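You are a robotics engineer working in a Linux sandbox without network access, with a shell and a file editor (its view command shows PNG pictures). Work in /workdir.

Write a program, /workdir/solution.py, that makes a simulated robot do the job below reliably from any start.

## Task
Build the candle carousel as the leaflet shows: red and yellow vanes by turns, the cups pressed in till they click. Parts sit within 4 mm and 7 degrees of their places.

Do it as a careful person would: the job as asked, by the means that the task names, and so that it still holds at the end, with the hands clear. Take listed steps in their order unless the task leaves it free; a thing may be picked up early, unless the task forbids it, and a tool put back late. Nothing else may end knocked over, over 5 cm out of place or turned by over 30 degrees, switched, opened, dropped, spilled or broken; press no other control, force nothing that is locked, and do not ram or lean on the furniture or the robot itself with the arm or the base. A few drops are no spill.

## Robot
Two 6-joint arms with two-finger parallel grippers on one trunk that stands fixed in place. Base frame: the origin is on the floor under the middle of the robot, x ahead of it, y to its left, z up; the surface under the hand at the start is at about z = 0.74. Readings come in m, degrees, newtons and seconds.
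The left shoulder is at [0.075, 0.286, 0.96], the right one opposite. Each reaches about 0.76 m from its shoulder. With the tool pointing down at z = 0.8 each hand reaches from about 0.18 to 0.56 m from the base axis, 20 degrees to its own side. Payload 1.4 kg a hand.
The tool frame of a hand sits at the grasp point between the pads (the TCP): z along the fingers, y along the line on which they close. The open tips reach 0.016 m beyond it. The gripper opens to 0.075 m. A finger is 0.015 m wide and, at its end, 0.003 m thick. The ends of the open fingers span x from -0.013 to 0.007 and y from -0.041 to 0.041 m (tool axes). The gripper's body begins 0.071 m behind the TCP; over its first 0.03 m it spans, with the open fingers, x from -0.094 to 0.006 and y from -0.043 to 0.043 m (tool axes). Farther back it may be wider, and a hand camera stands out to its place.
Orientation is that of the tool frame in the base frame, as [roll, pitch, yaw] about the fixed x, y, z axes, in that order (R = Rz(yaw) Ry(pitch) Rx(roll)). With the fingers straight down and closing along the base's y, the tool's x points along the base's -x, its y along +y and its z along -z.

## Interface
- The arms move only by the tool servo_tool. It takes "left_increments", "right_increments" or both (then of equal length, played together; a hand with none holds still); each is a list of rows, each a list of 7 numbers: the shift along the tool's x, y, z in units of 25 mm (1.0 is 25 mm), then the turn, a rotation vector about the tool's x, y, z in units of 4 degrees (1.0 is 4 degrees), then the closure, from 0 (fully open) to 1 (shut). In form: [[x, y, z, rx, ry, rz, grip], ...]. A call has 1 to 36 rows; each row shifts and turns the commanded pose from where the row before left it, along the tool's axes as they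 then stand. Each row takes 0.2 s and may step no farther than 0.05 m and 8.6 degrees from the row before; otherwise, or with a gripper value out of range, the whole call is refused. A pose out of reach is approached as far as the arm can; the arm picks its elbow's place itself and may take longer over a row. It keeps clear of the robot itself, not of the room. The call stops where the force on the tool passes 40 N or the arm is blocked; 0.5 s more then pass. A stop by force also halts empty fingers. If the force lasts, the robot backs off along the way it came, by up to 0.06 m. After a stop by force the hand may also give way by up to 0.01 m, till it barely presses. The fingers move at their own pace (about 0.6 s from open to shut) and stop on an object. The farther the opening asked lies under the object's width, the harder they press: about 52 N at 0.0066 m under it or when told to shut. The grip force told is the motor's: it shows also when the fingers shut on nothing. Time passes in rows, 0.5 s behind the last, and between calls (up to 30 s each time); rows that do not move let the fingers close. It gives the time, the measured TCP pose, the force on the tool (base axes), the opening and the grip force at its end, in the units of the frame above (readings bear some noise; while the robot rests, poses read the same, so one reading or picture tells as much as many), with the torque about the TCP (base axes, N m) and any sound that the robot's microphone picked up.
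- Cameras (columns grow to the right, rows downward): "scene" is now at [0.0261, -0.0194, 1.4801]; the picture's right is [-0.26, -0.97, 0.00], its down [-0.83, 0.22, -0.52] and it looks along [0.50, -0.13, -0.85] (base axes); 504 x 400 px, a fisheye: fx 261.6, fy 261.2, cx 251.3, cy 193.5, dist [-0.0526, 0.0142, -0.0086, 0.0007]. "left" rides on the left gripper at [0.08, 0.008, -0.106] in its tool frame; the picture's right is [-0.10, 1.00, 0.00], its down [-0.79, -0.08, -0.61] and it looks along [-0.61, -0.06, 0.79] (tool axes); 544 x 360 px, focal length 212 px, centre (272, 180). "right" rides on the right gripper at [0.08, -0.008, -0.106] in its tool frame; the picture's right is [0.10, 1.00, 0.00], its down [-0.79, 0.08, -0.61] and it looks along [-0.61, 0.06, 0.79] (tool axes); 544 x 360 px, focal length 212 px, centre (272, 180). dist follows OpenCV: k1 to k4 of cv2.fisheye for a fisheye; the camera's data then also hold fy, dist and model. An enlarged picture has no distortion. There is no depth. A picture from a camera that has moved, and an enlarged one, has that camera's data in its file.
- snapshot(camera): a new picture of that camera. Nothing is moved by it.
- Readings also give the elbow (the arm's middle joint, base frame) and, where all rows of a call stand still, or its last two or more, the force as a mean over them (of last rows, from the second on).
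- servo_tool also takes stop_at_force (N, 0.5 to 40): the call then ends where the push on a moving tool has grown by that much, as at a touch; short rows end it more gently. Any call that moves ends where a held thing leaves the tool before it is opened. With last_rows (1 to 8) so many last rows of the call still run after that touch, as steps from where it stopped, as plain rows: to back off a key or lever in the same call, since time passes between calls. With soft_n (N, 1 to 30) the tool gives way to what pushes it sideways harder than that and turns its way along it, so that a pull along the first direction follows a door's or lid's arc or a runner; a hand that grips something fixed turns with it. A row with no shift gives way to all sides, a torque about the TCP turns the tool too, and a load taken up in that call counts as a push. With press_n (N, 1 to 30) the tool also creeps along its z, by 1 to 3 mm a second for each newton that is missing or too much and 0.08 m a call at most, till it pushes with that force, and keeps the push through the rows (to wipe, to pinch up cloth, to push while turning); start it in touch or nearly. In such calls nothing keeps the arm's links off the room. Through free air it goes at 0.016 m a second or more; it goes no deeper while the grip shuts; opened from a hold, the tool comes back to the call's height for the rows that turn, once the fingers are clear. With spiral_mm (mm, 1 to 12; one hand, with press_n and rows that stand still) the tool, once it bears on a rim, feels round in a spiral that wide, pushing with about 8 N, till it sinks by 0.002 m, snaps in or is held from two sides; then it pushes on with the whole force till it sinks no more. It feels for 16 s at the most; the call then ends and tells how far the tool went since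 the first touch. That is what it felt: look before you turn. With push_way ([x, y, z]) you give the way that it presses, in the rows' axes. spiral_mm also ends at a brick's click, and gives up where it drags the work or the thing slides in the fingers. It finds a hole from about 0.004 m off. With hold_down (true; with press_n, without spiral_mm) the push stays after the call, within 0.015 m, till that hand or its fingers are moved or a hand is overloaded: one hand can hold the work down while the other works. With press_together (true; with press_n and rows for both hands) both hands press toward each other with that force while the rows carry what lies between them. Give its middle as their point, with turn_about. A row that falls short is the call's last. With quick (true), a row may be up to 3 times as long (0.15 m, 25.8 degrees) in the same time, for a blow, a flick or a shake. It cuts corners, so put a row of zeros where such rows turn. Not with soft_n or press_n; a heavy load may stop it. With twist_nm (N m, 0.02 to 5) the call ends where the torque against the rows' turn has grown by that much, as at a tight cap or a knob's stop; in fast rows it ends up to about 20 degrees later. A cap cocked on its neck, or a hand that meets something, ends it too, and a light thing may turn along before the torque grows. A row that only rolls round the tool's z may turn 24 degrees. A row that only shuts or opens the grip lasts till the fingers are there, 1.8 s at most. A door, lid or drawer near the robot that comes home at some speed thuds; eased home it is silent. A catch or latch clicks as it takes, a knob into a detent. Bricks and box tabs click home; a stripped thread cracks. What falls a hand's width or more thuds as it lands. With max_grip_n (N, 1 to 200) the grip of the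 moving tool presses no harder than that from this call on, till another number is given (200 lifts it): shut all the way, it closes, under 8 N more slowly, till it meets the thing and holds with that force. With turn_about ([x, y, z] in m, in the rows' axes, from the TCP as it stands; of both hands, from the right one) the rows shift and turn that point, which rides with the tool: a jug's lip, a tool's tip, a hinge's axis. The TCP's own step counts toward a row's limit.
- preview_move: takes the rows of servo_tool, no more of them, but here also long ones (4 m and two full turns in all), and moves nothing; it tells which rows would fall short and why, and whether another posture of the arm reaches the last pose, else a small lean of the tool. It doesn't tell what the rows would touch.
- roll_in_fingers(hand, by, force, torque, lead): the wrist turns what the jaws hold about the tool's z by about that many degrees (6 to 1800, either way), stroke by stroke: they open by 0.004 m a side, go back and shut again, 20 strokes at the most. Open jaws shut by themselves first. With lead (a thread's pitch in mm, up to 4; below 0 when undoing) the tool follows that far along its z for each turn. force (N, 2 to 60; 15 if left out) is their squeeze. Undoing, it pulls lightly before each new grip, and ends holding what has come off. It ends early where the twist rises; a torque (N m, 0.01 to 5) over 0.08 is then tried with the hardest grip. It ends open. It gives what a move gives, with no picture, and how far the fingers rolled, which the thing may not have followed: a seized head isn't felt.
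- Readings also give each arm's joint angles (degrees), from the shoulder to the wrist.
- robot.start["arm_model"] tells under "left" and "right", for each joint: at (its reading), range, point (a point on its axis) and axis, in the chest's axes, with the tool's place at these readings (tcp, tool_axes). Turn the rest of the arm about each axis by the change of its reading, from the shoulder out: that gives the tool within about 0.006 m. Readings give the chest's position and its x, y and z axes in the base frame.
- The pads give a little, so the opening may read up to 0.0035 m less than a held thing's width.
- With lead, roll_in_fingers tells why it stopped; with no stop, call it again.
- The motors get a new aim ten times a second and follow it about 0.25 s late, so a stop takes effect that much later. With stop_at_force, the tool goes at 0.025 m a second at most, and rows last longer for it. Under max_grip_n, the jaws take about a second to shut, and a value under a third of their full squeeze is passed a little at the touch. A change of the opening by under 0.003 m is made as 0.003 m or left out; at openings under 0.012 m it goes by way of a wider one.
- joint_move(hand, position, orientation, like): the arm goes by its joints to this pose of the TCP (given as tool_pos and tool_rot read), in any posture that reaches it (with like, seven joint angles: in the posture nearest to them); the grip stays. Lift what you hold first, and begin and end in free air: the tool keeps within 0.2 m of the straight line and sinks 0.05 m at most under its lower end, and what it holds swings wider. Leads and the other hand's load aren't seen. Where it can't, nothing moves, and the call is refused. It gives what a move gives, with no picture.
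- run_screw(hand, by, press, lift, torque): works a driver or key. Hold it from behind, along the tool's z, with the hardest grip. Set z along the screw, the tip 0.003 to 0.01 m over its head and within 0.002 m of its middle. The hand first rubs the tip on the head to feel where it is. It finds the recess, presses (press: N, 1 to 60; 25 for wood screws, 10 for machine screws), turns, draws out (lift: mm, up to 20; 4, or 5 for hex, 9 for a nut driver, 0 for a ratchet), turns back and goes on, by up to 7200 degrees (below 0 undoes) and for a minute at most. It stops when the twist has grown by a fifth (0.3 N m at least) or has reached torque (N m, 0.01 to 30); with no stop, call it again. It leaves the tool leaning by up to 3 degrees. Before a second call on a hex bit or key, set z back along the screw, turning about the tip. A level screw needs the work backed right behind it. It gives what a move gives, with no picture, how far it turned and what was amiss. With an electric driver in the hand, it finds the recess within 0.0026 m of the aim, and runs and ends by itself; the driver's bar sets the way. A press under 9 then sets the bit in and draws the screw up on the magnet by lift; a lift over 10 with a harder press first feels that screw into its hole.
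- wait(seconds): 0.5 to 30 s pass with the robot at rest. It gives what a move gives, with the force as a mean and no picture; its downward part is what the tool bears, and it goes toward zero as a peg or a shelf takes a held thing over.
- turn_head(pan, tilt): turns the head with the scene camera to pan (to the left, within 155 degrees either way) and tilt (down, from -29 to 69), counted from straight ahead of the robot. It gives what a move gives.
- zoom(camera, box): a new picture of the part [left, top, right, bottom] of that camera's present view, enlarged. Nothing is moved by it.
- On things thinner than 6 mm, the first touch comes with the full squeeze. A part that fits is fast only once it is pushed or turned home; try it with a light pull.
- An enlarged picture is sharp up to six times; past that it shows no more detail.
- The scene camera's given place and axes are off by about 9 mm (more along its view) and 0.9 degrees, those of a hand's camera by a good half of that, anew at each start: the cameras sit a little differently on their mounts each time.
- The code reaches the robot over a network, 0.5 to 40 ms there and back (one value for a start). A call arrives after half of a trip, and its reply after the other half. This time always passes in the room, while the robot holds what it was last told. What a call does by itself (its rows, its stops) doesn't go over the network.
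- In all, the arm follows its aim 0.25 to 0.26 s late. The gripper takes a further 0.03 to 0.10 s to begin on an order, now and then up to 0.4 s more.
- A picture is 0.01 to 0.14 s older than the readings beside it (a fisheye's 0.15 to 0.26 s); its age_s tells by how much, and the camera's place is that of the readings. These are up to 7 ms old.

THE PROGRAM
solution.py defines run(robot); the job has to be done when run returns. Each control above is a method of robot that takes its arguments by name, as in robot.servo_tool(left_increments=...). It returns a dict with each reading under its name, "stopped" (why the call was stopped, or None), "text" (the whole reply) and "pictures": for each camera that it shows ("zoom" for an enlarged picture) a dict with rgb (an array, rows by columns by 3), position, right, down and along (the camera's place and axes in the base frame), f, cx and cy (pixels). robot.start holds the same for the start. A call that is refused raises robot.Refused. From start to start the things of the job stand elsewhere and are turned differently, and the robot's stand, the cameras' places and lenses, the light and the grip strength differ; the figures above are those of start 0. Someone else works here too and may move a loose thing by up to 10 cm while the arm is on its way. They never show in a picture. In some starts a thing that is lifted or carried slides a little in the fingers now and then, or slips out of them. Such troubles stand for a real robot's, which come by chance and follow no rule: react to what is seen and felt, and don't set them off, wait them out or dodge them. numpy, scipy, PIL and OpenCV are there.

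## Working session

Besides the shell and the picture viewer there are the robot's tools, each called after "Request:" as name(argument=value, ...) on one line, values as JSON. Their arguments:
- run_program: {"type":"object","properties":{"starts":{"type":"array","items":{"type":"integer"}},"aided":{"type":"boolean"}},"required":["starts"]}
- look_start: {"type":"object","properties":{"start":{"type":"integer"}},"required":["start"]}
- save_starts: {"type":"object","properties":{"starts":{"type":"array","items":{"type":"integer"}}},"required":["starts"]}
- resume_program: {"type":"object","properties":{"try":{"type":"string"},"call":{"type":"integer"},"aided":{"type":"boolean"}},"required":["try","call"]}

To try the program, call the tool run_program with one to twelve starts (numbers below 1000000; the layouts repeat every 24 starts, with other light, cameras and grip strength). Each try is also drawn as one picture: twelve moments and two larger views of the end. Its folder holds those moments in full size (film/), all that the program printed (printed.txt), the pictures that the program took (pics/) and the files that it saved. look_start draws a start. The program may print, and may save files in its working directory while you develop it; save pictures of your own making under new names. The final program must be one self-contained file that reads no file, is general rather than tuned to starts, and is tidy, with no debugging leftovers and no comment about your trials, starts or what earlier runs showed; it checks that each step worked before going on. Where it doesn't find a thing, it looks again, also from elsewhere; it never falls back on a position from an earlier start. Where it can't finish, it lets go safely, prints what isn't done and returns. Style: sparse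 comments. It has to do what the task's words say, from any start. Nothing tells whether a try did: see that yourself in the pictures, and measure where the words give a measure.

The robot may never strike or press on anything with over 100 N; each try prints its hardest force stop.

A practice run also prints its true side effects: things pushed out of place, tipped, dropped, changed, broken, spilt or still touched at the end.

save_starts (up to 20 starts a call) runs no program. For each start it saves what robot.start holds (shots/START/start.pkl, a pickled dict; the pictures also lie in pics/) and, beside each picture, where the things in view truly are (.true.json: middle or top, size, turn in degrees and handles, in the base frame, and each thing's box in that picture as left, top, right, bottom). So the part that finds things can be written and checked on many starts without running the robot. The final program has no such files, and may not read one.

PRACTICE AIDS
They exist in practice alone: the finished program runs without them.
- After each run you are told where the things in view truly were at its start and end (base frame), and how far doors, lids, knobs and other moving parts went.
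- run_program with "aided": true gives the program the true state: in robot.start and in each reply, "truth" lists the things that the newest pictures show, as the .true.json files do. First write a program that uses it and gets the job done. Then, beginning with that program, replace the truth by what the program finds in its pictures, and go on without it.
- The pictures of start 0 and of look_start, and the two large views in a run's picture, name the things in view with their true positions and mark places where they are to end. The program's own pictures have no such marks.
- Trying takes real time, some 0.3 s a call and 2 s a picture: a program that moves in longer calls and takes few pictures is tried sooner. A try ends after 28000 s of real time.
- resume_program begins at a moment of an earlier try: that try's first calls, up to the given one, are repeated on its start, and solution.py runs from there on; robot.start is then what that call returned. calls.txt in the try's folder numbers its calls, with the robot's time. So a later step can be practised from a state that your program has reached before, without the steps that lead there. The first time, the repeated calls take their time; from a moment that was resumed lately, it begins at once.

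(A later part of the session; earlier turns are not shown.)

```bash
cd /workdir; cat src/i_look.py src/j_grips.py
```

```text
# ---------------------------------------------------------------- looking from the hands

def outlooks(arm, point, distances, leans=(-10, 75), count=300, jitter=0.15):
    """Joint angles, picked at random, at which the hand's camera looks at the point."""
    random, poses = arm.cell.random, []
    facing = heading(point - arm.model.root[:3, 3])
    for _ in range(count):
        T = leaning(facing + random.uniform(-55, 55), random.uniform(*leans), random.uniform(-1, 1) ** 3 * 200)
        ahead = unit([*random.uniform(-jitter, jitter, 2), 1]) * random.uniform(*distances)
        poses.append(shift(*(point - apply(T @ arm.mount, ahead))) @ T)
    q = arm.model.joints_for(np.array(poses))
    return q[arm.model.room(q) > 8]


def telling_views(arm, point, count):
    """Views of the base that tell the most about the arm."""
    q = outlooks(arm, point, (0.2, 0.3), (-15, 50), 900)
    tools = arm.model.true_pose(q)
    q = q[(tools[:, 2, 3] > TABLE_Z + 0.12) & ((tools @ arm.mount)[:, 2, 2] < -0.55)]
    q = q[arm.clearance(q, FULL_OPENING) >= FAR][:70]
    models, doubt, views = [arm.model.linearised(x, arm.mount)[1:] for x in q], arm.model.doubt, []
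    for _ in range(count):
        best = int(np.argmax([np.linalg.slogdet(H @ doubt @ H.T + play)[1] for H, play in models]))
        H, play = models[best]
        doubt = doubt - doubt @ H.T @ np.linalg.solve(H @ doubt @ H.T + play, H @ doubt)
        views.append(q[best])
    return sorted(views, key=lambda x: x[5])


def seat_camera(arm, shots):
    """Finds the camera's place on the hand from the fingers in its pictures."""
    camera = Guess(arm.told_mount, spread(6, 0.4))
    sights = [Sight(picture, camera, fingers(opening), Guess(np.eye(4))) for picture, _, opening in shots]
    snap_to(sights[0], 24, camera)
    adjust(sights, (16, 10, 6, 4))
    if np.median([s.score for s in sights]) < 0.6:
        raise Trouble(f"the {arm.hand} camera doesn't show its fingers")
    arm.mount = camera.pose


def sight_base(cell, arm, picture, q, opening):
    """Fits the hand's camera to the base, and lets the arm's model learn from that."""
    sights = []
    for roll in (0, -4, 4):
        camera = arm.model.expect(q, arm.mount)
        screens = [Thing("fingers", fingers(opening, True), camera.pose @ inv(arm.mount))]
        camera.pose = camera.pose @ turn("z", roll)
        sight = Sight(picture, camera, BASE, Guess(cell.base.pose), screens, 400)
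        for reach, reaches in ((48, (12,)), (8, (8, 5, 4))):
            snap_to(sight, reach, camera)
            adjust([sight], reaches)
            screens[0].pose = camera.pose @ inv(arm.mount)
        sights.append(sight)
    sight = max(sights, key=lambda s: s.score)
    if sight.score > 0.5:
        arm.model.learn(q, arm.mount, sight.camera)
    return sight


def view_base(cell, arm):
    """Learns where the hand and its camera truly are, first from one high view of the base, then from several."""
    shots, top = [], apply(cell.base.pose, [0, 0, 20 * MM])
    way = unit((top - arm.model.root[:3, 3]) * [1, 1, 0])
    first = arm.model.joints_for(frame(arm.model.root[:3, 3] * [1, 1, 0] + 0.33 * way + 1.0 * UP) @ leaning(heading(way), 0))
    for count in (1, 6):
        for i, q in enumerate(telling_views(arm, top, count) if shots else [first]):
            arm.asked = (0.075, 0.045, 0.02)[i % 3]
            arm.travel(q, 0.035)
            cell.call("wait", seconds=0.5)
            shots.append((Picture(cell.robot.snapshot(camera=arm.hand)["pictures"][arm.hand]), arm.q, arm.opening))
        arm.asked = FULL_OPENING
        seat_camera(arm, shots)
        arm.model.forget()
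        sights = [s for s in (sight_base(cell, arm, *shot) for shot in shots) if s.score > 0.5]
        if len(sights) < 0.6 * len(shots):
            return False
    spots = np.c_[circle(0, 0, 0.06), np.full(24, 20 * MM)]
    wood = np.vstack([s.picture.sample(s.picture.project(apply(s.relative(), spots))[None])[0] for s in sights])
    arm.gains = WOOD_RGB / np.median(wood, 0)
    return True


def calibrate(cell, arm):
    """Views the base till it has stood still all the while."""
    for _ in range(4):
        before, seen = cell.base.pose, view_base(cell, arm)
        review(cell)
        if seen and np.linalg.norm(gap(cell.base.pose, before) * [1, 1, 1, 0.1, 0.1, 0.1]) < 0.002:
            return
        arm.model.forget()
    raise Trouble(f"the {arm.hand} camera doesn't show the base")


def known_about(T, origin, mm, degrees):
    """Information on a pose at `origin` that is uncertain by so much along and about the axes of T."""
    A = np.kron(np.eye(2), T[:3, :3])
    A[:3, 3:] = -skew(origin - T[:3, 3]) @ T[:3, :3]
    return np.linalg.inv(A @ np.linalg.inv(spread(mm, degrees)) @ A.T)


def in_fingers(arm, looseness=1.0):
    return known_about(arm.pose(), arm.load.pose[:3, 3], (2 * looseness, 0.7, 2 * looseness), (2.5, 4 * looseness, 2.5))


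def standing(thing):
    """What is known of a thing that isn't in a hand."""
    if thing.state != "loose":
        return spread([3, 3, 1.5], [0.6, 0.6, 4])
    if angle(thing.pose[:3, 2], UP) < 5:
        return spread([6, 6, 1.2], [1.5, 1.5, 8])
    return known_about(frame(thing.middle()), thing.pose[:3, 3], [6, 6, 2], 6)


def whole_of(thing):
    return apply(thing.pose, box_around(thing.shape.centre, thing.shape.half + 0.014))


def observe(cell, viewers, known, focus):
    """Fits things to new pictures of the focus, trusting the first camera's place; gives each thing's score."""
    pictures = [viewer.picture(focus) for viewer in viewers]
    keep("observe", cell, viewers, known, focus, pictures)  #D
    before = [t.pose for t in known]  #D
    tried = []
    for reach in (0, 5 * MM, 12 * MM):
        if not tried or min(s.score for s in tried[-1] if len(s.points) > 20 or s is tried[-1][0]) < 0.58:
            tried.append(fit_together(cell, viewers, pictures, known, reach))
    sights = max(tried, key=lambda sights: sum(s.gain for s in sights))
    for thing, sight in zip(known, sights):
        thing.pose = sight.body.pose
    cell.settle(known)
    counts, scores = np.array([(len(s.points), s.score) for s in sights]).T.reshape(2, len(viewers), -1)
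    note("observe", [t.name for t in known], scores, tried.index(sights), *[gap(t.pose, b) * MD for t, b in zip(known, before)], "cam", gap(sights[-1].camera.pose, sights[-1].camera.prior) * MD, shot=sights)  #D
    return (counts * scores).sum(0) / (counts.sum(0) + 10)


def fit_together(cell, viewers, pictures, known, reach):
    """Sights of each thing in each picture, fitted after a search for shifts of up to `reach`."""
    bodies = {thing: Guess(thing.pose, information) for thing, information in known.items()}
    sights = []
    for viewer, picture in zip(viewers, pictures):
        camera = Guess(viewer.camera(), spread(2, 0.3) if sights else None)
        eye = camera.pose[:3, 3]
        for i, (thing, body) in enumerate(bodies.items()):
            screens = cell.screens(eye, thing.middle(), thing.shape.radius, [thing])
            sights.append(Sight(picture, camera, thing.shape, body, screens, 300))
            if reach:
                pixels = reach * picture.f / np.linalg.norm(thing.middle() - eye)
                snap_to(sights[-1], int(np.clip(pixels, 4, 80)), body if camera.known is None or i else camera)
    adjust(sights, (12, 8, 5, 4))
    return sights


def look_closer(cell, arm, thing):
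    """Finds from the hand how a loose thing truly lies."""
    picture, camera, eye = arm.picture(whole_of(thing)), Guess(arm.camera()), cell.head.camera()[:3, 3]
    keep("closer", cell, arm, thing, picture)  #D
    starts = [Guess(thing.pose, standing(thing), 0.12, thing.holder)]
    sight = best_fit(picture, camera, thing.shape, starts, cell.screens(camera.pose[:3, 3], thing.middle(), thing.shape.radius, [thing]))
    if sight.score < 0.6:
        others = guesses(cell, thing.kind, eye, apply(thing.pose, thing.kind.spot), heading(thing.pose[:, 0]))
        sight = max(sight, explain(cell, picture, camera, thing.kind, others, eye, [thing]), key=lambda s: s.gain)
    note("closer", thing.name, sight.score, gap(sight.body.pose, thing.pose) * MD, shot=[sight])  #D
    if sight.score < 0.4:
        cell.forget(thing)
        raise Trouble(f"the {thing.name} isn't where it was")
    thing.pose, thing.holder = sight.body.pose, sight.body.holder


def look_at_load(cell, arm, *other_holds):
    """Finds how the thing lies in the fingers."""
    thing, tool, camera = arm.load, arm.pose(), Guess(arm.camera())
    picture = arm.picture(whole_of(thing))
    keep("load", cell, arm, other_holds, picture)  #D
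    screens, sights = cell.screens(camera.pose[:3, 3], tool[:3, 3], 0.01, [thing]), []
    for holds in ([arm.hold, *other_holds], [turn("y", tilt) @ arm.hold for tilt in (-12, 12, -28, 28, -50, 50)]):
        if not sights or sights[0].score < 0.6:
            starts = [Guess(tool @ T, known_about(tool, (tool @ T)[:3, 3], (4, 1, 4), (4, 8, 4))) for T in holds]
            sights.append(best_fit(picture, camera, thing.shape, starts, screens, 0.008))
    sight = max(sights, key=lambda s: s.gain)
    note("load", sight.score, gap(inv(tool) @ sight.body.pose, arm.hold) * MD, arm.opening / MM, shot=[sight])  #D
    if sight.score < 0.35 or arm.opening < arm.width - 0.007:
        raise Trouble(f"the {thing.name} isn't in the fingers")
    thing.pose = sight.body.pose
    cell.settle([thing])


def in_sight(cell, eye, points, but=(), more=()):
    """The share of the points that nothing hides from the eye."""
    hidden = np.zeros(len(points), bool)
    for t in [*cell.screens(eye, points.mean(0), 0.03, but), *more]:
        back = inv(t.pose)
        hidden |= t.shape.blocks(apply(back, eye), apply(back, points), 2 * MM, -0.4 * MM)
    return 1 - hidden.mean()


def post_lookout(cell, arm, points, but):
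    """Sends the idle hand to where it sees the points across the working hand's line of sight."""
    idle, middle = cell.other(arm), points.mean(0)
    q = outlooks(idle, middle, (0.2, 0.36), (0, 75), 500)
    eyes = (idle.model.true_pose(q) @ idle.mount)[:, :3, 3]
    rays = unit(eyes - middle)
    costs = (np.abs(rays @ unit(arm.camera()[:3, 3] - middle)) + 2 * np.maximum(0.4 - rays[:, 2], 0)
             + 1.5 * np.linalg.norm(eyes - middle, axis=1) + 0.2 * idle.sweep(q - idle.q))
    clear = np.nonzero(idle.clearance(q, FULL_OPENING) > 0.028)[0] if len(q) else []
    best = sorted(clear, key=lambda i: costs[i])[:25]
    best.sort(key=lambda i: costs[i] - 3 * in_sight(cell, eyes[i], points, but))
    idle.asked = FULL_OPENING
    for i in best[:3]:
        if idle.plan(q[i], 0.022) is not None:
            idle.travel(q[i])
            cell.call("wait", seconds=0.5)
            return idle
    return cell.head


# ---------------------------------------------------------------- ways to hold a part

BACK, HOVER = 0.055, 0.02
SPARES = (0.016, 0.009)


def pinch(point, closing, pointing, depth):
    """The part's pose in the tool frame when the pads meet it at the point, `depth` mm beyond the TCP."""
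    R = np.array([cross(closing, pointing), closing, pointing]).T
    return inv(frame((np.array(point) - depth * np.array(pointing)) * MM, R))


def fan(first, second, degrees):
    return [np.cos(a) * np.array(first) + np.sin(a) * np.array(second) for a in np.radians(degrees)]


def round_pinches(spots):
    return [(pinch((0, 0, z), (0, side, 0), way, depth), 2 * r, cost + 0.02 * depth)
            for z, r, cost in spots for way in fan(-UP, (1, 0, 0), range(0, 181, 10)) for side in (1, -1) for depth in (2, 9)]


def vane_pinches():
    x, y, z = LEAF[:3, :3].T
    on_leaf, circuit = (lambda *p: apply(LEAF, np.array(p) * MM) / MM), range(0, 360, 10)
    across, in_stem = (0, 1, 0), fan((1, 0, 0), UP, circuit)
    spots = [((4, 0, 24), across, in_stem, 4.8, (6, 11), 0.0), ((14, 0, 24), across, in_stem, 4.8, (6, 11), 0.0),
             ((8, 0, 27), across, in_stem, 4.8, (11,), 0.3),
             (on_leaf(28, 0, 0), z, fan(x, y, circuit), 1.5, (3, 10), 0.0),
             (on_leaf(46, 0, 0), z, fan(x, y, circuit), 1.5, (3, 10), 0.1),
             (on_leaf(64, 0, 0), z, fan(x, y, circuit), 1.5, (3,), 0.3)]
    return [(pinch(point, side * np.array(closing), way, depth), width, cost + 0.02 * depth)
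            for point, closing, ways, width, depths, cost in spots for way in ways for side in (1, -1) for depth in depths]


def touches_pads_alone(shape, hold, width):
    P, (balls, radii) = apply(hold, shape.skin(0.0025)), hand_balls(0.0, "left")
    palm = slice(2 * len(FINGER_BALLS), None)
    ajar = fingers(min(width + SPARES[1], FULL_OPENING), True)
    return (fingers(width, True).distance(P).min() > -0.2 * MM
            and (shape.distance(apply(inv(hold), balls[palm])) - radii[palm]).min() > 0.012
            and ajar.distance(P + np.array([0, 0.008, 0.016, 0.03])[:, None, None] * UP).min() > 0.0025)


class Grips:
    """Ways to hold a kind of part; `spins` are the turns about its axis that make no difference to them."""

    def __init__(self, kind, pinches):
        self.holds, self.widths, self.costs = (np.array(x) for x in zip(*pinches))
        self.spins = turns(2, np.arange(0, 360, 360 if kind.family == "vane" else 10))


@functools.lru_cache(None)
def grips_of(kind):
    spots = {"turntable": [(50, 10.4, 0), (72, 10.4, 0), (120, 10.2, 0.4)], "pumpkin": [(27, 16.3, 0)],
             "cup": [(28, 12, 0), (13.6, 19, 0.6)], "candle": [(62, 8, 0), (42, 8, 0.1), (20, 8, 0.3)],
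             "hub": [(28, 10.9, 0), (11, 29, 0.2)]}.get(kind.name)
    pinches = [(hold, width * MM, cost) for hold, width, cost in (round_pinches(spots) if spots else vane_pinches())]
    return Grips(kind, [p for p in pinches if touches_pads_alone(kind.shape, *p[:2])])


class Stance:
    """An arm's tool pose with a part held as `hold`; `opening` is how wide the fingers go to take it or let go."""

    def __init__(self, cost, arm, tool, hold, width, opening, grip=None, target=None):
        self.cost, self.arm, self.tool, self.hold, self.width, self.opening = cost, arm, tool, hold, width, opening
        self.grip, self.target = grip, target


def stance_costs(arm, tools, widths, rise, skip, flare, spares=SPARES):
    """What it costs to come to each tool pose along the fingers, and to go up from it by `rise`; and the opening."""
    ways = np.stack([tools, tools @ shift(z=-0.4 * BACK), tools @ shift(z=-BACK), shift(z=0.5 * rise) @ tools,
                     shift(z=rise) @ tools, shift(z=-0.004) @ tools])
    q = arm.model.joints_for(ways)
    room = arm.model.room(q).min(0)
    costs, openings = np.full(len(tools), np.inf), np.zeros(len(tools))
    for n, spare in enumerate(spares):
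        live = np.nonzero((room > 3) & (costs > 0.9))[0]
        wide, clear = np.minimum(widths + spare, FULL_OPENING), np.full(len(tools), FAR)
        for k in range(5):
            if len(live):
                found = arm.clearance(q[k, live], (wide if k < 3 else widths)[live], None, skip[k > 2], False, flare)
                clear[live] = np.minimum(clear[live], found)
                live = live[found > 0.5 * MM]
        cost = 0.004 / (clear[live] + 2 * MM) + 5 / room[live] + 0.4 * n
        better = live[cost < costs[live]]
        costs[live], openings[better] = np.minimum(costs[live], cost), wide[better]
    return costs, openings


def best_per_grip(arm, tools, grips, judge, most=900):
    """Of the tool poses given for each grip, the cheapest: (grip, which pose, cost, opening)."""
    room = arm.model.room(arm.model.joints_for(tools))
    rank = np.argsort(np.argsort(-room, axis=1), axis=1)
    i, j = np.nonzero(room > 3)
    order = np.argsort(rank[i, j] % 3 * 100 + rank[i, j], kind="stable")[:most]
    i, j = i[order], j[order]
    if not len(i):
        return []
    costs, openings = judge(tools[i, j], grips.widths[i], j)
    found = {i[k]: (i[k], j[k], costs[k] + grips.costs[i[k]], openings[k]) for k in np.argsort(-costs) if np.isfinite(costs[k])}
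    return sorted(found.values(), key=lambda f: f[2])


ASKEW = np.array([shift(z=0.008) @ turn((np.cos(a), 0, np.sin(a)), degrees) @ shift(z=-0.008)
                  for degrees in (11, 22) for a in np.arange(8) * np.pi / 4])


def takes(arm, thing):
    """Stances that take the thing; a vane that lies loose may be met askew, since the fingers turn it square."""
    grips, rise = grips_of(thing.kind), 0.03
    square = thing.pose @ grips.spins @ np.linalg.inv(grips.holds)[:, None]
    found = [Stance(cost, arm, square[i, j], inv(square[i, j]) @ thing.pose, grips.widths[i], opening, i, thing)
             for i, j, cost, opening in best_per_grip(
                 arm, square, grips, lambda tools, widths, _: stance_costs(arm, tools, widths, rise, [[thing]] * 2, 0.015))]
    if thing.kind.family == "vane" and not thing.holder and not any(s.cost < 1.2 for s in found):
        def judge(tools, widths, j):
            costs, openings = stance_costs(arm, tools, widths, rise, [[], [thing]], 0.015, (0.02, 0.028, 0.014))
            return costs + 0.4 * (1 + j // 8), openings

        found += [Stance(cost, arm, square[i, 0] @ ASKEW[j], grips.holds[i], grips.widths[i], opening, i, thing)
                  for i, j, cost, opening in best_per_grip(arm, square @ ASKEW, grips, judge, 2000)]
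    return found


def puts(arm, thing, grips, sockets):
    """Stances that fit the thing into one of the sockets; best where the hand's camera sees both peg and hole."""
    seats = np.array([s.pose() @ spin for s in sockets for spin in grips.spins])
    tools = seats @ np.linalg.inv(grips.holds)[:, None]

    def judge(tried, widths, j):
        costs, openings = stance_costs(arm, tried, widths, sockets[0].depth + HOVER, [[thing]] * 2, 0.05)
        rise = np.degrees(np.arcsin(unit((tried @ arm.mount)[:, :3, 3] - seats[j, :3, 3] - sockets[0].depth * UP)[:, 2]))
        return costs + 0.012 * np.maximum(np.abs(rise - 22) - 12, 0), openings

    return [Stance(cost, arm, tools[i, j], grips.holds[i], grips.widths[i], opening, i, sockets[j // len(grips.spins)])
            for i, j, cost, opening in best_per_grip(arm, tools, grips, judge, 1500)]


@functools.lru_cache(None)
def meeting_places(arm):
    """Tool poses in the free room between the arms, at which this one is well within its limits."""
    random = np.random.default_rng(0)
    T = np.tile(np.eye(4), (60000, 1, 1))
    T[:, :3, :3] = Rotation.from_quat(random.normal(size=(len(T), 4))).as_matrix()
    T[:, :3, 3] = random.uniform([0.22, -0.16, 0.86], [0.46, 0.16, 1.14], (len(T), 3))
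    T = T[arm.model.room(arm.model.joints_for(T)) > 14]
    return T[arm.model.room(arm.model.joints_for(T @ shift(z=-BACK))) > 6][:5000]


def hands_apart(giver, taker, across, widths):
    """The least gap between the hands while the taker, at `across` in the giver's frame, comes and the giver goes."""
    (mine, my_radii), (its, its_radii) = (hand_balls(np.array([w, w + SPARES[0]]), arm.hand)
                                          for arm, w in zip((giver, taker), widths))
    least = FAR
    for wide, back in ((0, 0), (1, 0), (1, 0.012), (1, 0.03), (1, BACK)):
        for a, b in ((mine[0], its[wide] - back * UP), (mine[wide] - back * UP, its[0])):
            least = min(least, (cdist(a, apply(across, b)) - my_radii[:, None] - its_radii).min())
            if least < 0.004:
                return least
    return least


def meet(thing, given, taken):
    """The cheapest place to hand the thing over, from the grip of one stance to that of the other: a stance for each."""
    giver, taker, best = given.arm, taken.arm, None
    for spin in grips_of(thing.kind).spins[::3]:
        across = given.hold @ spin @ inv(taken.hold)
        apart = hands_apart(giver, taker, across, (given.width, taken.width))
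        if apart < 0.004:
            continue
        places = meeting_places(giver)
        room = taker.model.room(taker.model.joints_for(places @ across))
        places = places[np.argsort(-room + 60 * places[:, 2, 3])[:min(16, int((room > 8).sum()))]]
        if not len(places):
            continue
        q = [arm.model.joints_for(np.stack([T, T @ shift(z=-BACK)])) for arm, T in ((giver, places), (taker, places @ across))]
        room = np.minimum(giver.model.room(q[0]), taker.model.room(q[1])).min(0)
        for k in np.nonzero(room > 6)[0]:
            clear = min(giver.clearance(q[0][:, k], given.width, (thing.shape, given.hold), [thing], False).min(),
                        taker.clearance(q[1][:, k], taken.width, None, [thing], False).min())
            cost = 0.003 / apart + 0.004 / max(clear, MM) + 5 / room[k]
            if clear > 0.02 and (best is None or cost < best[0].cost):
                (a, r), (b, s) = giver.balls(q[0][0, k], given.width), taker.balls(q[1][:, k], taken.width)
                palms = r > 0.0135
                if ball_gaps(b[:, s[:b.shape[1]] > 0.0135], s[s > 0.0135], a[palms[:len(a)]], r[palms]).min() > 0.035:
                    best = [Stance(cost, s.arm, T, inv(T) @ places[k] @ given.hold, s.width, min(s.width + SPARES[0], FULL_OPENING))
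                            for s, T in ((given, places[k]), (taken, places[k] @ across))]
                    break
    return best


HANDOVER_COST = 0.5


def best_route(cell, things, sockets):
    """The cheapest way to bring one of the things to a socket: (cost, first stance, meeting or None, last stance)."""
    thing, grips = things[0], grips_of(things[0].kind)
    ends = {arm: puts(arm, thing, grips, sockets) for arm in cell.arms}
    holder = next((arm for arm in cell.arms if arm.load is thing), None)
    if holder:
        starts = [Stance(0.0, holder, holder.pose(), holder.hold, holder.width, None, 0, thing)]
        ends[holder] = puts(holder, thing, Grips(thing.kind, [(holder.hold, holder.width, 0.0)]), sockets)
    else:
        starts = [s for t in things for arm in cell.arms for s in takes(arm, t)]
    routes = [(s.cost + e.cost, s, None, e) for s in starts for e in ends[s.arm] if e.grip == s.grip]
    best = min(routes, key=lambda r: r[0], default=(np.inf,))
    pairs = sorted(((s.cost + e.cost + HANDOVER_COST, s, e) for s in starts for e in ends[cell.other(s.arm)]), key=lambda p: p[0])
    pairs = pairs[:20] + [pairs[i] for i in np.unique(np.geomspace(20, len(pairs) - 1, 250).astype(int))] if len(pairs) > 21 else pairs
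    for cost, start, end in pairs:
        if cost + 0.55 < best[0]:
            meeting = meet(start.target, start, end)
            if meeting and cost + meeting[0].cost < best[0]:
                best = (cost + meeting[0].cost, start, meeting, end)
    return best
```

```bash
cd /workdir; cat src/k_moves.py src/l_job.py dev/rec.py dev/x_main.py dev/show.py dev/build.py dev/ed.py dev/fake.py dev/t_fake.py dev/world.py
```

```text
# ---------------------------------------------------------------- taking, handing over, fitting

class Socket:
    def __init__(self, parent, seat, depth):
        self.parent, self.seat, self.depth = parent, seat, depth * MM

    def pose(self):
        return self.parent.pose @ self.seat

    def rim(self):
        """Points on the part and the parent around where they meet."""
        return apply(self.pose(), np.vstack([box_around([0, 0, self.depth + z], [0.005, 0.005, 0.001]) for z in (0.003, 0.01)]))

    def misfit(self, thing):
        """How far the thing is beside and above its seat in mm, and how far it is turned from it in degrees."""
        T = inv(self.pose()) @ thing.pose
        turned = np.degrees(np.linalg.norm(log_rot(T[:3, :3]))) if thing.kind.family == "vane" else angle(T[:3, 2], UP)
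        return np.hypot(*T[:2, 3]) / MM, T[2, 3] / MM, turned


SOCKETS = {"turntable": ("base", [shift(z=26 * MM)], 72), "pumpkin": ("turntable", around(41, 0.8, 3), 11.2),
           "cup": ("base", around(96.1, 9.3, 3), 10.7), "candle": ("cup", [shift(z=18.6 * MM)], 16),
           "hub": ("turntable", [shift(z=175.2 * MM)], 16), "vane": ("hub", around(20.6, 2.4, 6), 14.2)}


def go(cell, arm, T):
    """Takes the hand to the pose, with the other one out of the way."""
    if not cell.other(arm).load:
        cell.park(cell.other(arm))
    arm.travel(arm.model.joints_for(T))


def come_to(arm, tool):
    """From BACK before the pose, puts the open fingers round the part."""
    arm.reach(tool @ shift(z=-0.042), (2, 1.5, 4), tool[:3, :3], 3)
    arm.glide(tool, 0.016)
    arm.reach(tool, (1.2, 1.2, 1.5), tool[:3, :3], 4)
    note("at grasp", gap(tool, arm.pose()) * MD)  #D


def close_on(stance, thing):
    arm = stance.arm
    arm.set_opening(0, max_grip_n=45 if thing.name == "cup" else 25)
    note("closed", thing.name, arm.opening / MM, stance.width / MM, arm.squeeze)  #D
    if arm.opening < stance.width - 0.007:
        raise Trouble(f"the fingers missed the {thing.name}")
    arm.load, arm.hold, arm.width = thing, stance.hold, stance.width
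    thing.state, thing.parent, thing.socket, thing.holder = "held", None, None, None


def let_go(arm, opening):
    arm.load = None
    arm.set_opening(opening)
    arm.glide(arm.pose() @ shift(z=-BACK), 0.02)


def take(cell, stance):
    arm, thing = stance.arm, stance.target
    arm.asked, planned = stance.opening, thing.pose
    go(cell, arm, stance.tool @ shift(z=-BACK))
    look_closer(cell, arm, thing)
    if np.linalg.norm(thing.middle() - apply(planned, thing.shape.centre)) > 0.012 or angle(thing.pose[:3, 2], planned[:3, 2]) > 8:
        return
    tool = thing.pose @ inv(planned) @ stance.tool
    come_to(arm, tool)
    lying = inv(tool) @ thing.pose
    close_on(stance, thing)
    arm.glide(shift(z=0.03) @ arm.pose(), 0.012)
    look_at_load(cell, arm, lying)


def hand_over(cell, giving, taking):
    giver, taker, thing = giving.arm, taking.arm, giving.arm.load
    go(cell, giver, giving.tool)
    taker.asked = taking.opening
    go(cell, taker, thing.pose @ inv(taking.hold) @ shift(z=-BACK))
    if observe(cell, [taker, giver], {thing: spread(2.5, 3)}, whole_of(thing))[0] < 0.35:
        raise Trouble(f"the {thing.name} isn't where it should be in the fingers")
    come_to(taker, thing.pose @ inv(taking.hold))
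    close_on(taking, thing)
    let_go(giver, giving.opening)
    cell.park(giver)
    look_at_load(cell, taker)


def above(arm, socket, height):
    """The tool pose at which the load is so high above its seat."""
    seat, part = socket.pose() @ shift(z=height), arm.load.pose
    if arm.load.kind.family != "vane":
        seat = frame(seat[:3, 3], swing(part[:3, 2], seat[:3, 2]) @ part[:3, :3])
    return seat @ inv(arm.hold)


def sight_socket(cell, arm, lookout, socket, looseness=1.0):
    thing, parent = arm.load, socket.parent
    focus = np.vstack([whole_of(thing), apply(socket.pose(), box_around([0, 0, socket.depth], [0.05, 0.05, 0.02]))])
    scores = observe(cell, [arm, lookout], {parent: standing(parent), thing: in_fingers(arm, looseness)}, focus)
    note("misfit", *socket.misfit(thing))  #D
    if min(scores) < 0.3:
        raise Trouble(f"the {(thing if scores[0] > scores[1] else parent).name} doesn't show where it should")


def line_up(arm, socket, gap_mm, tolerance):
    """Brings the load's foot so far over the socket's rim."""
    seated = arm.model.joints_for(above(arm, socket, 0))
    if arm.model.room(seated) < 1 or arm.clearance(seated, arm.width, mate=False)[0] < 0.5 * MM:
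        raise Trouble(f"the {arm.load.name} can't be fitted as it is held")
    done = arm.reach(above(arm, socket, socket.depth + gap_mm * MM), (tolerance, tolerance, 1.5), point=arm.hold[:3, 3])
    note("over", done, *socket.misfit(arm.load))  #D


def enter(arm, socket):
    """Lowers the load's foot past the rim; if it stays on the rim, rubs it round lightly. Tells whether it went in."""
    foot, rim = arm.hold[:3, 3], socket.depth / MM
    for sunk in (2, 5):
        arm.step(above(arm, socket, (rim - sunk) * MM), foot, np.zeros(3))
        note("enter", *socket.misfit(arm.load), "F", arm.force)  #D
        if socket.misfit(arm.load)[1] > rim - sunk + 2.2:
            break
    for radius in (0.8, 1.6):
        if socket.misfit(arm.load)[1] > rim - 3.5:
            middle = above(arm, socket, (socket.misfit(arm.load)[1] - 0.5) * MM)
            stops = [arm.pose()] + [shift(*xy) @ middle for xy in circle(0, 0, radius * MM, 5)[[0, 2, 4, 1, 3]]] + [middle]
            arm.follow([arm.leg(b, foot, a) for a, b in zip(stops, stops[1:])], -2.5 * UP)
            note("rubbed", *socket.misfit(arm.load), "F", arm.force)  #D
    return socket.misfit(arm.load)[1] < rim - 3.5


def drive_home(arm, socket):
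    """Lowers the load to its seat and pushes, a cup till it clicks; tells whether it is home."""
    thing = arm.load
    for left in np.arange(0, socket.misfit(thing)[1] - 1, 20)[::-1]:
        arm.step(above(arm, socket, left * MM), arm.hold[:3, 3], np.zeros(3), 14)
    note("down", *socket.misfit(thing), "F", arm.force)  #D
    rest, clicked = arm.q + arm.sag, False
    for force in (9, 15, 20, 25, 30, 35) if thing.name == "cup" else (3, 6, 10):
        arm.play([rest + arm.give(-force * UP)], 0.012)
        note("bear", force, *socket.misfit(thing), "F", arm.force)  #D
        clicked = "snap" in arm.cell.reply["text"] or "click" in arm.cell.reply["text"]
        if clicked or arm.aim_lost or thing.name != "cup" and socket.misfit(thing)[1] < 1:
            break
    arm.play([rest], 0.03)
    arm.ease()
    note("rest", *socket.misfit(thing), "F", arm.force)  #D
    return clicked or thing.name != "cup"


def sits(thing, socket):
    beside, high, turned = socket.misfit(thing)
    return beside < 2.5 and abs(high) < 2.5 and turned < 6


def fit(cell, stance):
    arm, socket, thing = stance.arm, stance.target, stance.arm.load
    go(cell, arm, shift(z=socket.depth + HOVER) @ stance.tool)
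    line_up(arm, socket, 14, 2)
    lookout = post_lookout(cell, arm, socket.rim(), [thing, socket.parent])
    sight_socket(cell, arm, lookout, socket)
    for _ in range(5):
        line_up(arm, socket, 6, 1.2)
        sight_socket(cell, arm, lookout, socket, 0.5)
        line_up(arm, socket, 2, 0.6)
        if enter(arm, socket) and drive_home(arm, socket):
            sight_socket(cell, arm, lookout, socket)
            if sits(thing, socket):
                break
        arm.ease()
        arm.glide(shift(z=socket.depth + 0.007 - socket.misfit(thing)[1] * MM) @ arm.pose(), 0.012)
    else:
        raise Trouble(f"the {thing.name} doesn't go into its place")
    thing.state, thing.parent, thing.socket = "set", socket.parent, socket
    cell.settle([thing])
    let_go(arm, stance.opening)
    scores = observe(cell, [arm, lookout], {socket.parent: standing(socket.parent), thing: spread(2, 3)}, whole_of(thing))
    note("final", *socket.misfit(thing), true_of(thing.name, thing.middle()))  #D
    if scores[1] < 0.3 or not sits(thing, socket):
        cell.forget(thing)
        raise Trouble(f"the {thing.name} didn't stay in its place")
    T = inv(socket.pose()) @ thing.pose
    thing.seat = socket.seat @ turn("z", heading(T[:, 0]))
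    thing.pose = socket.parent.pose @ thing.seat


# ---------------------------------------------------------------- the job

def free_sockets(cell, kind):
    """The empty places for that kind; red and yellow vanes go by turns."""
    parent_name, seats, depth = SOCKETS[kind.family]
    taken = [t for t in cell.named(kind.family, "set")]
    sockets = []
    for parent in cell.named(parent_name):
        for i, seat in enumerate(seats):
            here = [t for t in taken if t.parent is parent]
            slots = [int(np.argmin([np.abs(t.socket.seat - s).max() for s in seats])) for t in here]
            by_turns = kind.family != "vane" or all((i - k) % 2 == (t.kind is not kind) for k, t in zip(slots, here))
            if parent.state in ("set", "scenery") and i not in slots and by_turns:
                sockets.append(Socket(parent, seat, depth))
    return sockets


def advance(cell, kind):
    """Does the next thing toward fitting a part of that kind."""
    things = cell.named(kind.name, "held") or cell.named(kind.name, "loose")
    if not things:
        raise Trouble(f"no {kind.name} is to be seen")
    route = best_route(cell, things, free_sockets(cell, kind))
    if route[0] == np.inf:
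        raise Trouble(f"there is no way to bring the {kind.name} to its place")
    cost, start, meeting, end = route
    note("ROUTE", kind.name, cost, start.arm.hand, start.cost, inv(start.hold)[:3, 3] / MM, "meet" if meeting else "", end.arm.hand, end.cost, inv(end.hold)[:3, 3] / MM, "lean", angle(start.tool[:3, 2], -UP), angle(end.tool[:3, 2], -UP))  #D
    if things[0].state == "loose":
        take(cell, start)
    elif meeting:
        hand_over(cell, *meeting)
    else:
        fit(cell, end)
        review(cell)


def recover(cell):
    """Backs the hands off, finds out what they still hold, and looks at the table afresh."""
    for arm in cell.arms:
        if arm.load:
            arm.ease()
            arm.glide(shift(z=0.03) @ arm.pose())
            try:
                look_at_load(cell, arm)
            except Trouble:
                cell.forget(arm.load)
                arm.load = None
        if not arm.load and not cell.parked(arm):
            arm.set_opening(arm.opening + SPARES[1])
            arm.glide(arm.pose() @ shift(z=-0.03))
    review(cell)


def build(cell):
    for kind in KINDS.values():
        if kind.family in SKIP:  #D
            continue  #D
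        troubles = 0
        while len(cell.named(kind.name, "set")) < kind.count and troubles < 4:
            try:
                checkpoint(cell, kind.name)  #D
                advance(cell, kind)
            except Trouble as trouble:
                print(trouble)
                note("TROUBLE", trouble)  #D
                troubles += 1
                recover(cell)
        if troubles >= 4:
            return
import pickle, time, os, copy
np.set_printoptions(precision=1,suppress=True,linewidth=190,floatmode='fixed')
MD=np.array([1000]*3+[57.3]*3)
T0=time.time(); LOG=[]; SHOTS=[]; TAP=[]
def fmt(x):
    if isinstance(x,(float,np.floating)): return '%.2f'%x
    if isinstance(x,np.ndarray): return '['+' '.join(('%.2f' if np.abs(x).max()<1.001 else '%.1f')%v for v in x.ravel())+']'
    return str(x)
def note(*a,shot=None):
    t=TAP[0] if TAP else None
    s='%s %s '%(t.n if t else '', '%.0f/%.0f'%(t.last['time_s'],time.time()-T0) if t else '')+' '.join(fmt(x) for x in a)
    if shot and t:
        for k,p in enumerate({id(x.picture):x.picture for x in shot}.values()):
            im=np.clip(p.rgb,0,255).astype(np.uint8)
            for x in shot:
                if x.picture is p and len(x.points):
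                    x.pull(1.0); u=x.picture.project(apply(x.relative(),x.points))
                    for v,q in zip(u,x.support): cv2.circle(im,tuple(np.round(v*16).astype(int).tolist()),10,(0,255,0) if q>0.3 else (0,80,255),-1,cv2.LINE_AA,4)
            if p.size[0]>p.size[1]*1.4: im=im[::-1,::-1]
            cv2.imwrite('o%04d_%d.jpg'%(t.n,k),im[...,::-1])
    if t: open('log.txt','a').write(s+'\n')
    else: print(s)
class Tap:
    """records replies"""
    def __init__(s,robot,keep=False): s.r=robot; s.start=robot.start; s.Refused=robot.Refused; s.P=[]; s.L=[]; s.truth=robot.start.get('truth'); s.last=robot.start; s.n=0; s.keep=keep; TAP[:]=[s]
    def __getattr__(s,name):
        def f(**kw):
            r=getattr(s.r,name)(**kw); s.n+=1
            if r.get('truth'): s.truth=r['truth']
            if 'left_tool_pos' in r: s.last=r
            st={k:v for k,v in s.last.items() if k not in('pictures','arm_model','truth')}
            if s.keep:
                for c,p in (r.get('pictures') or {}).items(): s.P.append((kw.get('camera',c),p,st,r.get('truth')))
            s.L.append((name,kw,st,r.get('text'),s.n,r.get('truth')))
            odd=[l for l in (r.get('text') or '').split('\n') if l and not l.startswith(('time_s','left_','right_','chest','head pan','left joints allow','right joints allow'))]
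            if odd and name not in('zoom','snapshot'): note('TEXT',name,' | '.join(odd))
            return r
        return f
    def save(s,**more): pickle.dump(dict(P=s.P,L=s.L,start=s.start,**more),open('data.pkl','wb'))
def shapes(): return [BASE,LEAFLET]+list(BOARDS)+[k.shape for k in KINDS.values()]
class _P(pickle.Pickler):
    def persistent_id(s,o):
        if isinstance(o,Tap): return ('tap',)
        if isinstance(o,Kind): return ('kind',o.name)
        if isinstance(o,Shape):
            k=[i for i,x in enumerate(shapes()) if x is o]
            return ('shape',k[0]) if k else ('none',)
        if isinstance(o,Sight): return ('none',)
        if isinstance(o,type) and globals().get(o.__name__) is o and o.__name__!='Rotation': return ('class',o.__name__)
class _U(pickle.Unpickler):
    def persistent_load(s,p): return {'tap':lambda:TAP[0] if TAP else None,'kind':lambda:KINDS[p[1]],'shape':lambda:shapes()[p[1]],'none':lambda:None,'class':lambda:globals()[p[1]]}[p[0]]()
def checkpoint(cell,label=""):
    if not TAP: return
    cell.call("wait",seconds=.5); cell.reply={k:v for k,v in cell.reply.items() if k!="pictures"}
    n=TAP[0].n; _P(open('ck%04d.pkl'%n,'wb')).dump((n,cell)); note('CHECKPOINT',n,label)
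def restore(path):
    n,cell=_U(open(path,'rb')).load()
    if TAP: TAP[0].n=n
    return cell
def resumed(robot):
    """the checkpoint whose time and readings match robot.start"""
    import glob,json
    if robot.start.get('time_s',0)<1: return None
    for f in open('/workdir/dev/resume.txt').read().split():
        f=glob.glob('/workdir/runs/%s*/ck%04d.pkl'%(f.split(':')[0],int(f.split(':')[1])))[0]; c=restore(f)
        if all(np.abs(np.array(c.reply[h+'_tool_pos'])-robot.start[h+'_tool_pos']).max()<.001 for h in HANDS) and abs(c.reply['time_s']-robot.start['time_s'])<35: return c
    raise Exception('no checkpoint')
def true_of(name,near):
    t=min([x for x in TAP[0].truth or [] if name.split()[-1] in x['name']],key=lambda x:np.linalg.norm(np.array(x['centre'])-near),default=None)
    return t and (t['centre'],t['tilt'],t['yaw'],t['foot_top_z'])
def keep(what,*things):
    if not TAP: return
    saved=[(p,p.rgb) for t in things for p in (t if isinstance(t,list) else [t]) if isinstance(p,Picture)]; c=things[0]; rep=c.reply; c.reply={k:v for k,v in rep.items() if k!='pictures'}
    for p,rgb in saved: p.rgb=rgb.astype(np.float16)
    _P(open('k%04d_%s.pkl'%(TAP[0].n,what),'wb')).dump(things); c.reply=rep
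    for p,rgb in saved: p.rgb=rgb
def kept(path):
    things=_U(open(path,'rb')).load()
    for t in things:
        for p in (t if isinstance(t,list) else [t]):
            if isinstance(p,Picture): p.rgb=p.rgb.astype(np.float32)
    return things
SKIP=()
def run(robot):
    global SKIP
    robot=Tap(robot); c=resumed(robot); t0=time.process_time()
    SKIP=open('/workdir/dev/skip.txt').read().split()
    try:
        if not c:
            c=Cell(robot); review(c)
            for a in c.arms: calibrate(c,a)
        build(c)
        print({k:len(c.named(k,'set')) for k in KINDS},'cpu %d'%(time.process_time()-t0))
    finally: robot.save()
import sys,glob
sys.path.insert(0,'/workdir/dev')
from mont import mont
run=glob.glob('/workdir/runs/%s*'%sys.argv[1])[0]; cols=int(sys.argv[2]); sc=float(sys.argv[3])
fs=[f for n in sys.argv[4:] for f in sorted(glob.glob('%s/o%04d_%s.jpg'%(run,int(n.split('_')[0]),n.split('_')[1] if '_' in n else '*')))]
mont(fs,'/tmp/m.png',cols,sc)
import sys,glob
s=''.join(open(f).read() for f in sorted(glob.glob('/workdir/src/*.py')))
for f in sys.argv[1:]: s+='\n\n'+open(f).read()
open('/workdir/solution.py','w').write(s); compile(s,'solution.py','exec'); print(s.count('\n'),'lines')
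def sub(f,a,b,n=1):
    import glob
    f=glob.glob('/workdir/src/%s_*.py'%f)[0] if len(f)==1 else f
    s=open(f).read(); assert a in s,(f,a); open(f,'w').write(s.replace(a,b) if n==0 else s.replace(a,b,n))
def block(f,start,end,new):
    """replace from `start` up to (not including) `end`; end=None: to the file's end"""
    import glob
    f=glob.glob('/workdir/src/%s_*.py'%f)[0] if len(f)==1 else f
    s=open(f).read(); i=s.index(start); j=len(s) if end is None else s.index(end,i+1); open(f,'w').write(s[:i]+new+s[j:])
from world import *
class Fake(Replay):
    """kinematic stand-in with a dead band; pictures only from the recorded survey"""
    class Refused(Exception): pass
    def __init__(s,d):
        Replay.__init__(s,d); s.state={k:v for k,v in s.start.items() if k not in('pictures','truth')}; s.state.update(stopped=None,text='')
        s.m={h:Linkage(s.start['arm_model'][h],frame(s.start['chest position'],np.array(s.start['chest axes']).T)) for h in HANDS}
        s.aim={h:tool_reading(s.start,h) for h in HANDS}; s.q={h:s.m[h].angles(s.aim[h]) for h in HANDS}; s.width={h:0 for h in HANDS}; s.calls=0; s.log=[]
    def reply(s,dt):
        s.state=dict(s.state); s.state['time_s']+=dt; s.calls+=1
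        for h in HANDS:
            T=s.m[h].pose(s.q[h]); s.state[h+'_tool_pos']=T[:3,3].round(4).tolist(); s.state[h+'_tool_rot']=Rotation.from_matrix(T[:3,:3]).as_euler('xyz',degrees=True).round(1).tolist()
        return s.state
    def servo_tool(s,**k):
        for h in HANDS:
            for r in k.get(h+'_increments',[]):
                assert np.linalg.norm(r[:3])<=2 and np.linalg.norm(r[3:6])*4<=8.6 and 0<=r[6]<=1,r
                s.aim[h]=s.aim[h]@frame(np.array(r[:3])*.025,exp_rot(np.radians(np.array(r[3:6])*4))); qc=s.m[h].angles(s.aim[h]); assert np.isfinite(qc).all()
                qc[5]=s.q[h][5]+wrap(qc[5]-s.q[h][5]); b=np.array([.2,.7,.5,.4,.4,.2]); s.q[h]=np.clip(s.q[h],qc-b,qc+b); n=len(k[h+'_increments']); s.state[h+'_opening']=max(s.width[h],.075*(1-r[6]))
        return s.reply(.2*n+.5)
    def wait(s,seconds): return s.reply(seconds)
    def turn_head(s,**k): return s.reply(1)
    def joint_move(s,hand,position,orientation,like): s.aim[hand]=tool_reading(s.state,hand); return s.reply(1)
from fake import *
import world as W
W.SKIP=[a[1:] for a in sys.argv if a[0]=='-']; V='v' in sys.argv
def quiet(*a,**k):
    if V or a[0].isupper(): note(*a)
W.note=quiet; W.true_of=lambda *a:None
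W.Arm.give=lambda s,f:np.zeros(6)
def offline(run):
    r=Fake(data(run)); c=Cell(r); review(c)
    W.review=lambda cell:[cell.park(a) for a in cell.arms if not a.load]
    W.observe=lambda cell,viewers,known,focus:np.ones(len(known))
    W.look_closer=W.look_at_load=lambda *a:None
    def close(s,t): r.width[s.arm.hand]=s.width; close_on(s,t)
    def let(a,o): r.width[a.hand]=0; let_go(a,o)
    W.close_on,W.let_go=close,let
    st=r.servo_tool
    def servo(**k):
        out=st(**k); out['text']='snap'; return out
    r.servo_tool=servo
    return r,c
if __name__=='__main__':
  for run in [a for a in sys.argv[1:] if a[0]=='0']:
    r,c=offline(run); t0=time.time(); build(c); print(run,{k:len(c.named(k,'set')) for k in KINDS},r.calls,'calls',r.state['time_s'],'s; cpu',time.time()-t0)
from replay import *
import time
load(globals(),'y')
def world(run):
    """offline cell with the survey done (cached)"""
    d=data(run); c=Cell(Replay(d)); review(c)
    for a in c.arms: a.q=np.array([62.0 * a.side, -12, 0, -20, 0, 0])
    return c
```

```bash
cd /workdir; cut -c1-230 runs/022_start3/log.txt | tail -60
```

```text
123 170/240 misfit 1.78 78.05 0.66
125 173/244 over True 0.59 73.59 0.66
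126 174/246 enter 0.54 71.10 0.58 F [-0.7 1.2 -0.7]
127 176/247 enter 1.19 67.00 0.52 F [0.9 0.8 -1.4]
131 182/257 down 1.03 3.82 0.74 F [1.00 0.60 -0.50]
132 183/259 bear 3 0.49 1.80 0.67 F [0.40 0.10 0.00]
133 184/260 bear 6 1.68 0.07 0.60 F [1.0 1.4 2.1]
134 185/262 rest 0.52 2.89 0.61 F [-2.7 -0.7 -1.3]
136 185/264 observe ['base', 'turntable'] [0.74 0.52 0.89 0.71] 0 [0.19 -0.47 -0.08 -0.67 -0.38 0.63] [-0.25 0.10 0.13 0.17 -0.03 0.68] cam [0.37 0.71 0.17 -0.18 0.03 0.17]
136 185/264 misfit 0.32 3.09 0.81
144 196/282 over True 1.36 79.48 0.77
146 196/284 observe ['base', 'turntable'] [0.00 0.50 0.89 0.71] 0 [-0.14 0.23 -0.47 0.58 0.27 -0.48] [0.72 0.06 0.03 0.05 -0.25 -0.20] cam [0.4 1.6 -0.6 -0.2 0.1 0.1]
146 196/284 misfit 1.91 79.96 0.54
152 205/294 over False 1.10 77.58 0.50
153 206/296 enter 0.75 67.51 0.53 F [2.1 1.7 -0.9]
154 207/297 enter 1.26 64.00 0.51 F [-1.1 0.0 -1.6]
158 214/305 down 2.78 1.59 0.91 F [0.50 0.40 0.90]
159 214/306 bear 3 2.75 0.71 1.01 F [-0.6 0.2 3.5]
160 215/308 rest 3.92 2.15 1.31 F [0.9 0.3 1.2]
162 215/311 observe ['base', 'turntable'] [0.73 0.55 0.89 0.71] 1 [-0.15 0.07 0.50 -0.49 -0.27 0.43] [-1.6 -3.0 -0.1 -1.4 0.6 0.8] cam [0.1 1.0 0.3 -0.1 -0.0 0.1]
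162 215/311 misfit 0.41 1.53 0.42
168 222/318 observe ['base', 'turntable'] [0.77 0.58 0.90 0.73] 0 [-0.36 0.30 -0.67 -0.19 0.05 0.22] [-0.34 0.19 -0.85 -0.32 -0.28 0.13] cam [-0.5 1.4 -0.6 -0.2 0.1 0.3]
168 222/318 final 0.22 1.36 0.14 ([0.482, 0.086, 0.862], 0, -149.0, [0.766, 0.957])
174 231/330 carousel [0.73 0.75] [0.48 0.08] [91.0, -178.7]
175 232/331 CHECKPOINT 175 hub
175 232/332 ROUTE hub 1.61 left 0.59 [1.5 2.7 36.5]  left 1.02 [-3.1 0.0 36.5] lean 20.20 20.18
177 241/339 closer hub 0.85 [-1.5 -3.6 3.6 -0.5 0.0 -0.1]
182 248/345 at grasp [0.14 -0.87 0.10 -0.36 -0.38 0.12]
183 250/346 closed hub 20.60 21.80 20.60
187 254/353 load 0.78 [-0.68 0.18 -0.23 -0.32 0.08 0.66] 20.60
188 255/354 CHECKPOINT 188 hub
188 255/354 ROUTE hub 0.82 left 0.00 [1.9 3.1 36.0]  left 0.82 [1.9 3.1 36.0] lean 20.57 20.27
195 268/367 over False 0.54 31.71 0.35
199 274/376 observe ['turntable', 'hub'] [0.73 0.81 0.47 0.74] 0 [0.9 -0.0 1.2 0.2 0.1 0.1] [0.20 0.01 0.50 -0.17 -0.17 0.11] cam [0.60 -0.37 0.97 0.18 -0.12 -0.13]
199 274/376 misfit 1.32 31.52 0.94
201 278/380 over True 1.51 21.49 0.63
203 278/382 observe ['turntable', 'hub'] [0.73 0.80 0.47 0.76] 1 [-0.25 0.05 0.10 -0.03 0.01 0.92] [0.02 -0.12 0.04 -0.11 0.02 -0.06] cam [0.5 -0.2 1.0 0.2 -0.1 -0.1]
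203 278/382 misfit 1.52 21.43 0.66
209 286/392 over False 1.09 16.58 0.37
210 287/393 enter 0.81 14.60 0.45 F [1.4 -1.2 0.2]
211 288/395 enter 0.22 10.41 0.40 F [1.5 -1.5 0.4]
212 290/396 down 1.23 0.94 0.68 F [1.9 -1.1 2.1]
213 291/397 bear 3 0.52 0.52 0.40 F [1.7 -0.7 3.1]
215 292/399 rest 0.10 2.44 0.59 F [-0.7 0.3 -1.1]
217 292/401 observe ['turntable', 'hub'] [0.75 0.80 0.38 0.78] 1 [-0.0 -0.4 -0.5 -0.0 0.0 -1.3] [0.06 -0.02 -0.18 0.15 0.15 0.01] cam [0.7 -0.9 1.3 0.1 -0.1 -0.1]
217 292/401 misfit 0.32 2.80 0.43
219 296/405 over True 0.44 23.29 0.60
221 296/407 observe ['turntable', 'hub'] [0.75 0.81 0.46 0.75] 0 [-0.4 0.2 -0.2 0.0 0.0 1.3] [-0.38 0.09 0.11 0.00 0.13 -0.08] cam [0.64 -0.68 0.36 0.17 -0.01 -0.10]
221 296/407 misfit 0.33 23.61 0.53
223 299/411 over True 0.81 18.20 0.35
224 300/412 enter 0.48 13.40 0.35 F [0.5 -1.3 0.5]
225 301/414 enter 0.39 10.19 0.27 F [1.7 -1.8 -0.6]
226 303/415 down 0.74 1.65 0.72 F [0.10 0.00 0.40]
227 304/416 bear 3 0.29 0.64 0.62 F [-2.1 1.0 1.5]
228 304/417 rest 1.19 1.37 0.91 F [0.40 0.30 -0.80]
230 304/419 observe ['turntable', 'hub'] [0.75 0.79 0.37 0.77] 1 [0.9 -0.1 0.2 0.1 0.1 -1.2] [0.11 0.09 -0.08 0.19 0.37 0.06] cam [0.6 -0.4 1.3 0.1 -0.2 -0.1]
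230 304/419 misfit 0.21 1.08 0.59
236 311/427 observe ['turntable', 'hub'] [0.76 0.81 0.38 0.80] 2 [2.0 -1.7 -3.8 -0.6 -0.8 -0.8] [-0.29 0.23 0.03 0.09 0.21 0.23] cam [0.2 -1.3 -0.6 0.6 -0.4 -0.0]
236 311/427 final 0.35 4.92 0.69 ([0.483, 0.086, 0.965], 0, 152.0, [0.941, 0.989])
236 311/427 TROUBLE the hub didn't stay in its place
```

```bash
cd /workdir; cut -c1-230 runs/022_start9/log.txt | tail; ls runs/022_start9 | head -30; cat runs/022_start9/printed.txt | tail -20
```

```text
44 94/161 board moved 0.31 [25.4 29.2 0.0 0.0 -0.0 90.3]
44 94/161 board moved 0.16 [9.4 1.6 -0.0 -0.0 0.0 1.3]
calls.txt
data.pkl
film
film.png
log.txt
pics
printed.txt
solution.py
Traceback (most recent call last):
  File "solution.py", line 2384, in run
    for a in c.arms: calibrate(c,a)
                     ~~~~~~~~~^^^^^
  File "solution.py", line 1693, in calibrate
    review(cell)
    ~~~~~~^^^^^^
  File "solution.py", line 1593, in review
    follow_carousel(cell, plan)
    ~~~~~~~~~~~~~~~^^^^^^^^^^^^
  File "solution.py", line 1562, in follow_carousel
    raise Trouble("the base isn't in view")
<run_path>.Trouble: the base isn't in view
```

```bash
cd /workdir; cat runs/022_start9/calls.txt | cut -c1-150 | tail -32; ls runs/022_start9/pics | grep png
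```

```text
14 39.4 s zoom
15 40.4 s zoom
16 44.6 s zoom
17 49.7 s zoom
18 54.5 s zoom
19 60.1 s zoom
20 64.3 s servo_tool
21 65.3 s wait
22 65.3 s snapshot
23 69.8 s servo_tool
24 70.8 s wait
25 70.8 s snapshot
26 72.8 s servo_tool
27 73.8 s wait
28 73.8 s snapshot
29 74.8 s servo_tool
30 75.8 s wait
31 75.8 s snapshot
32 80.2 s servo_tool
33 81.2 s wait
34 81.2 s snapshot
35 83.4 s servo_tool
36 84.4 s wait
37 84.4 s snapshot
38 86.2 s servo_tool
39 87.2 s wait
40 87.2 s snapshot
41 94.0 s servo_tool
42 94.1 s zoom
43 94.1 s zoom
44 94.2 s zoom
45 95.2 s zoom
000_left.png
000_right.png
000_scene.png
005_scene.png
006_zoom.png
007_zoom.png
008_zoom.png
009_zoom.png
010_zoom.png
012_zoom.png
013_zoom.png
015_zoom.png
017_zoom.png
019_zoom.png
020_zoom.png
021_zoom.png
023_zoom.png
025_zoom.png
026_zoom.png
031_left.png
035_left.png
038_left.png
041_left.png
046_left.png
049_left.png
053_left.png
056_zoom.png
057_zoom.png
058_zoom.png
059_zoom.png
```

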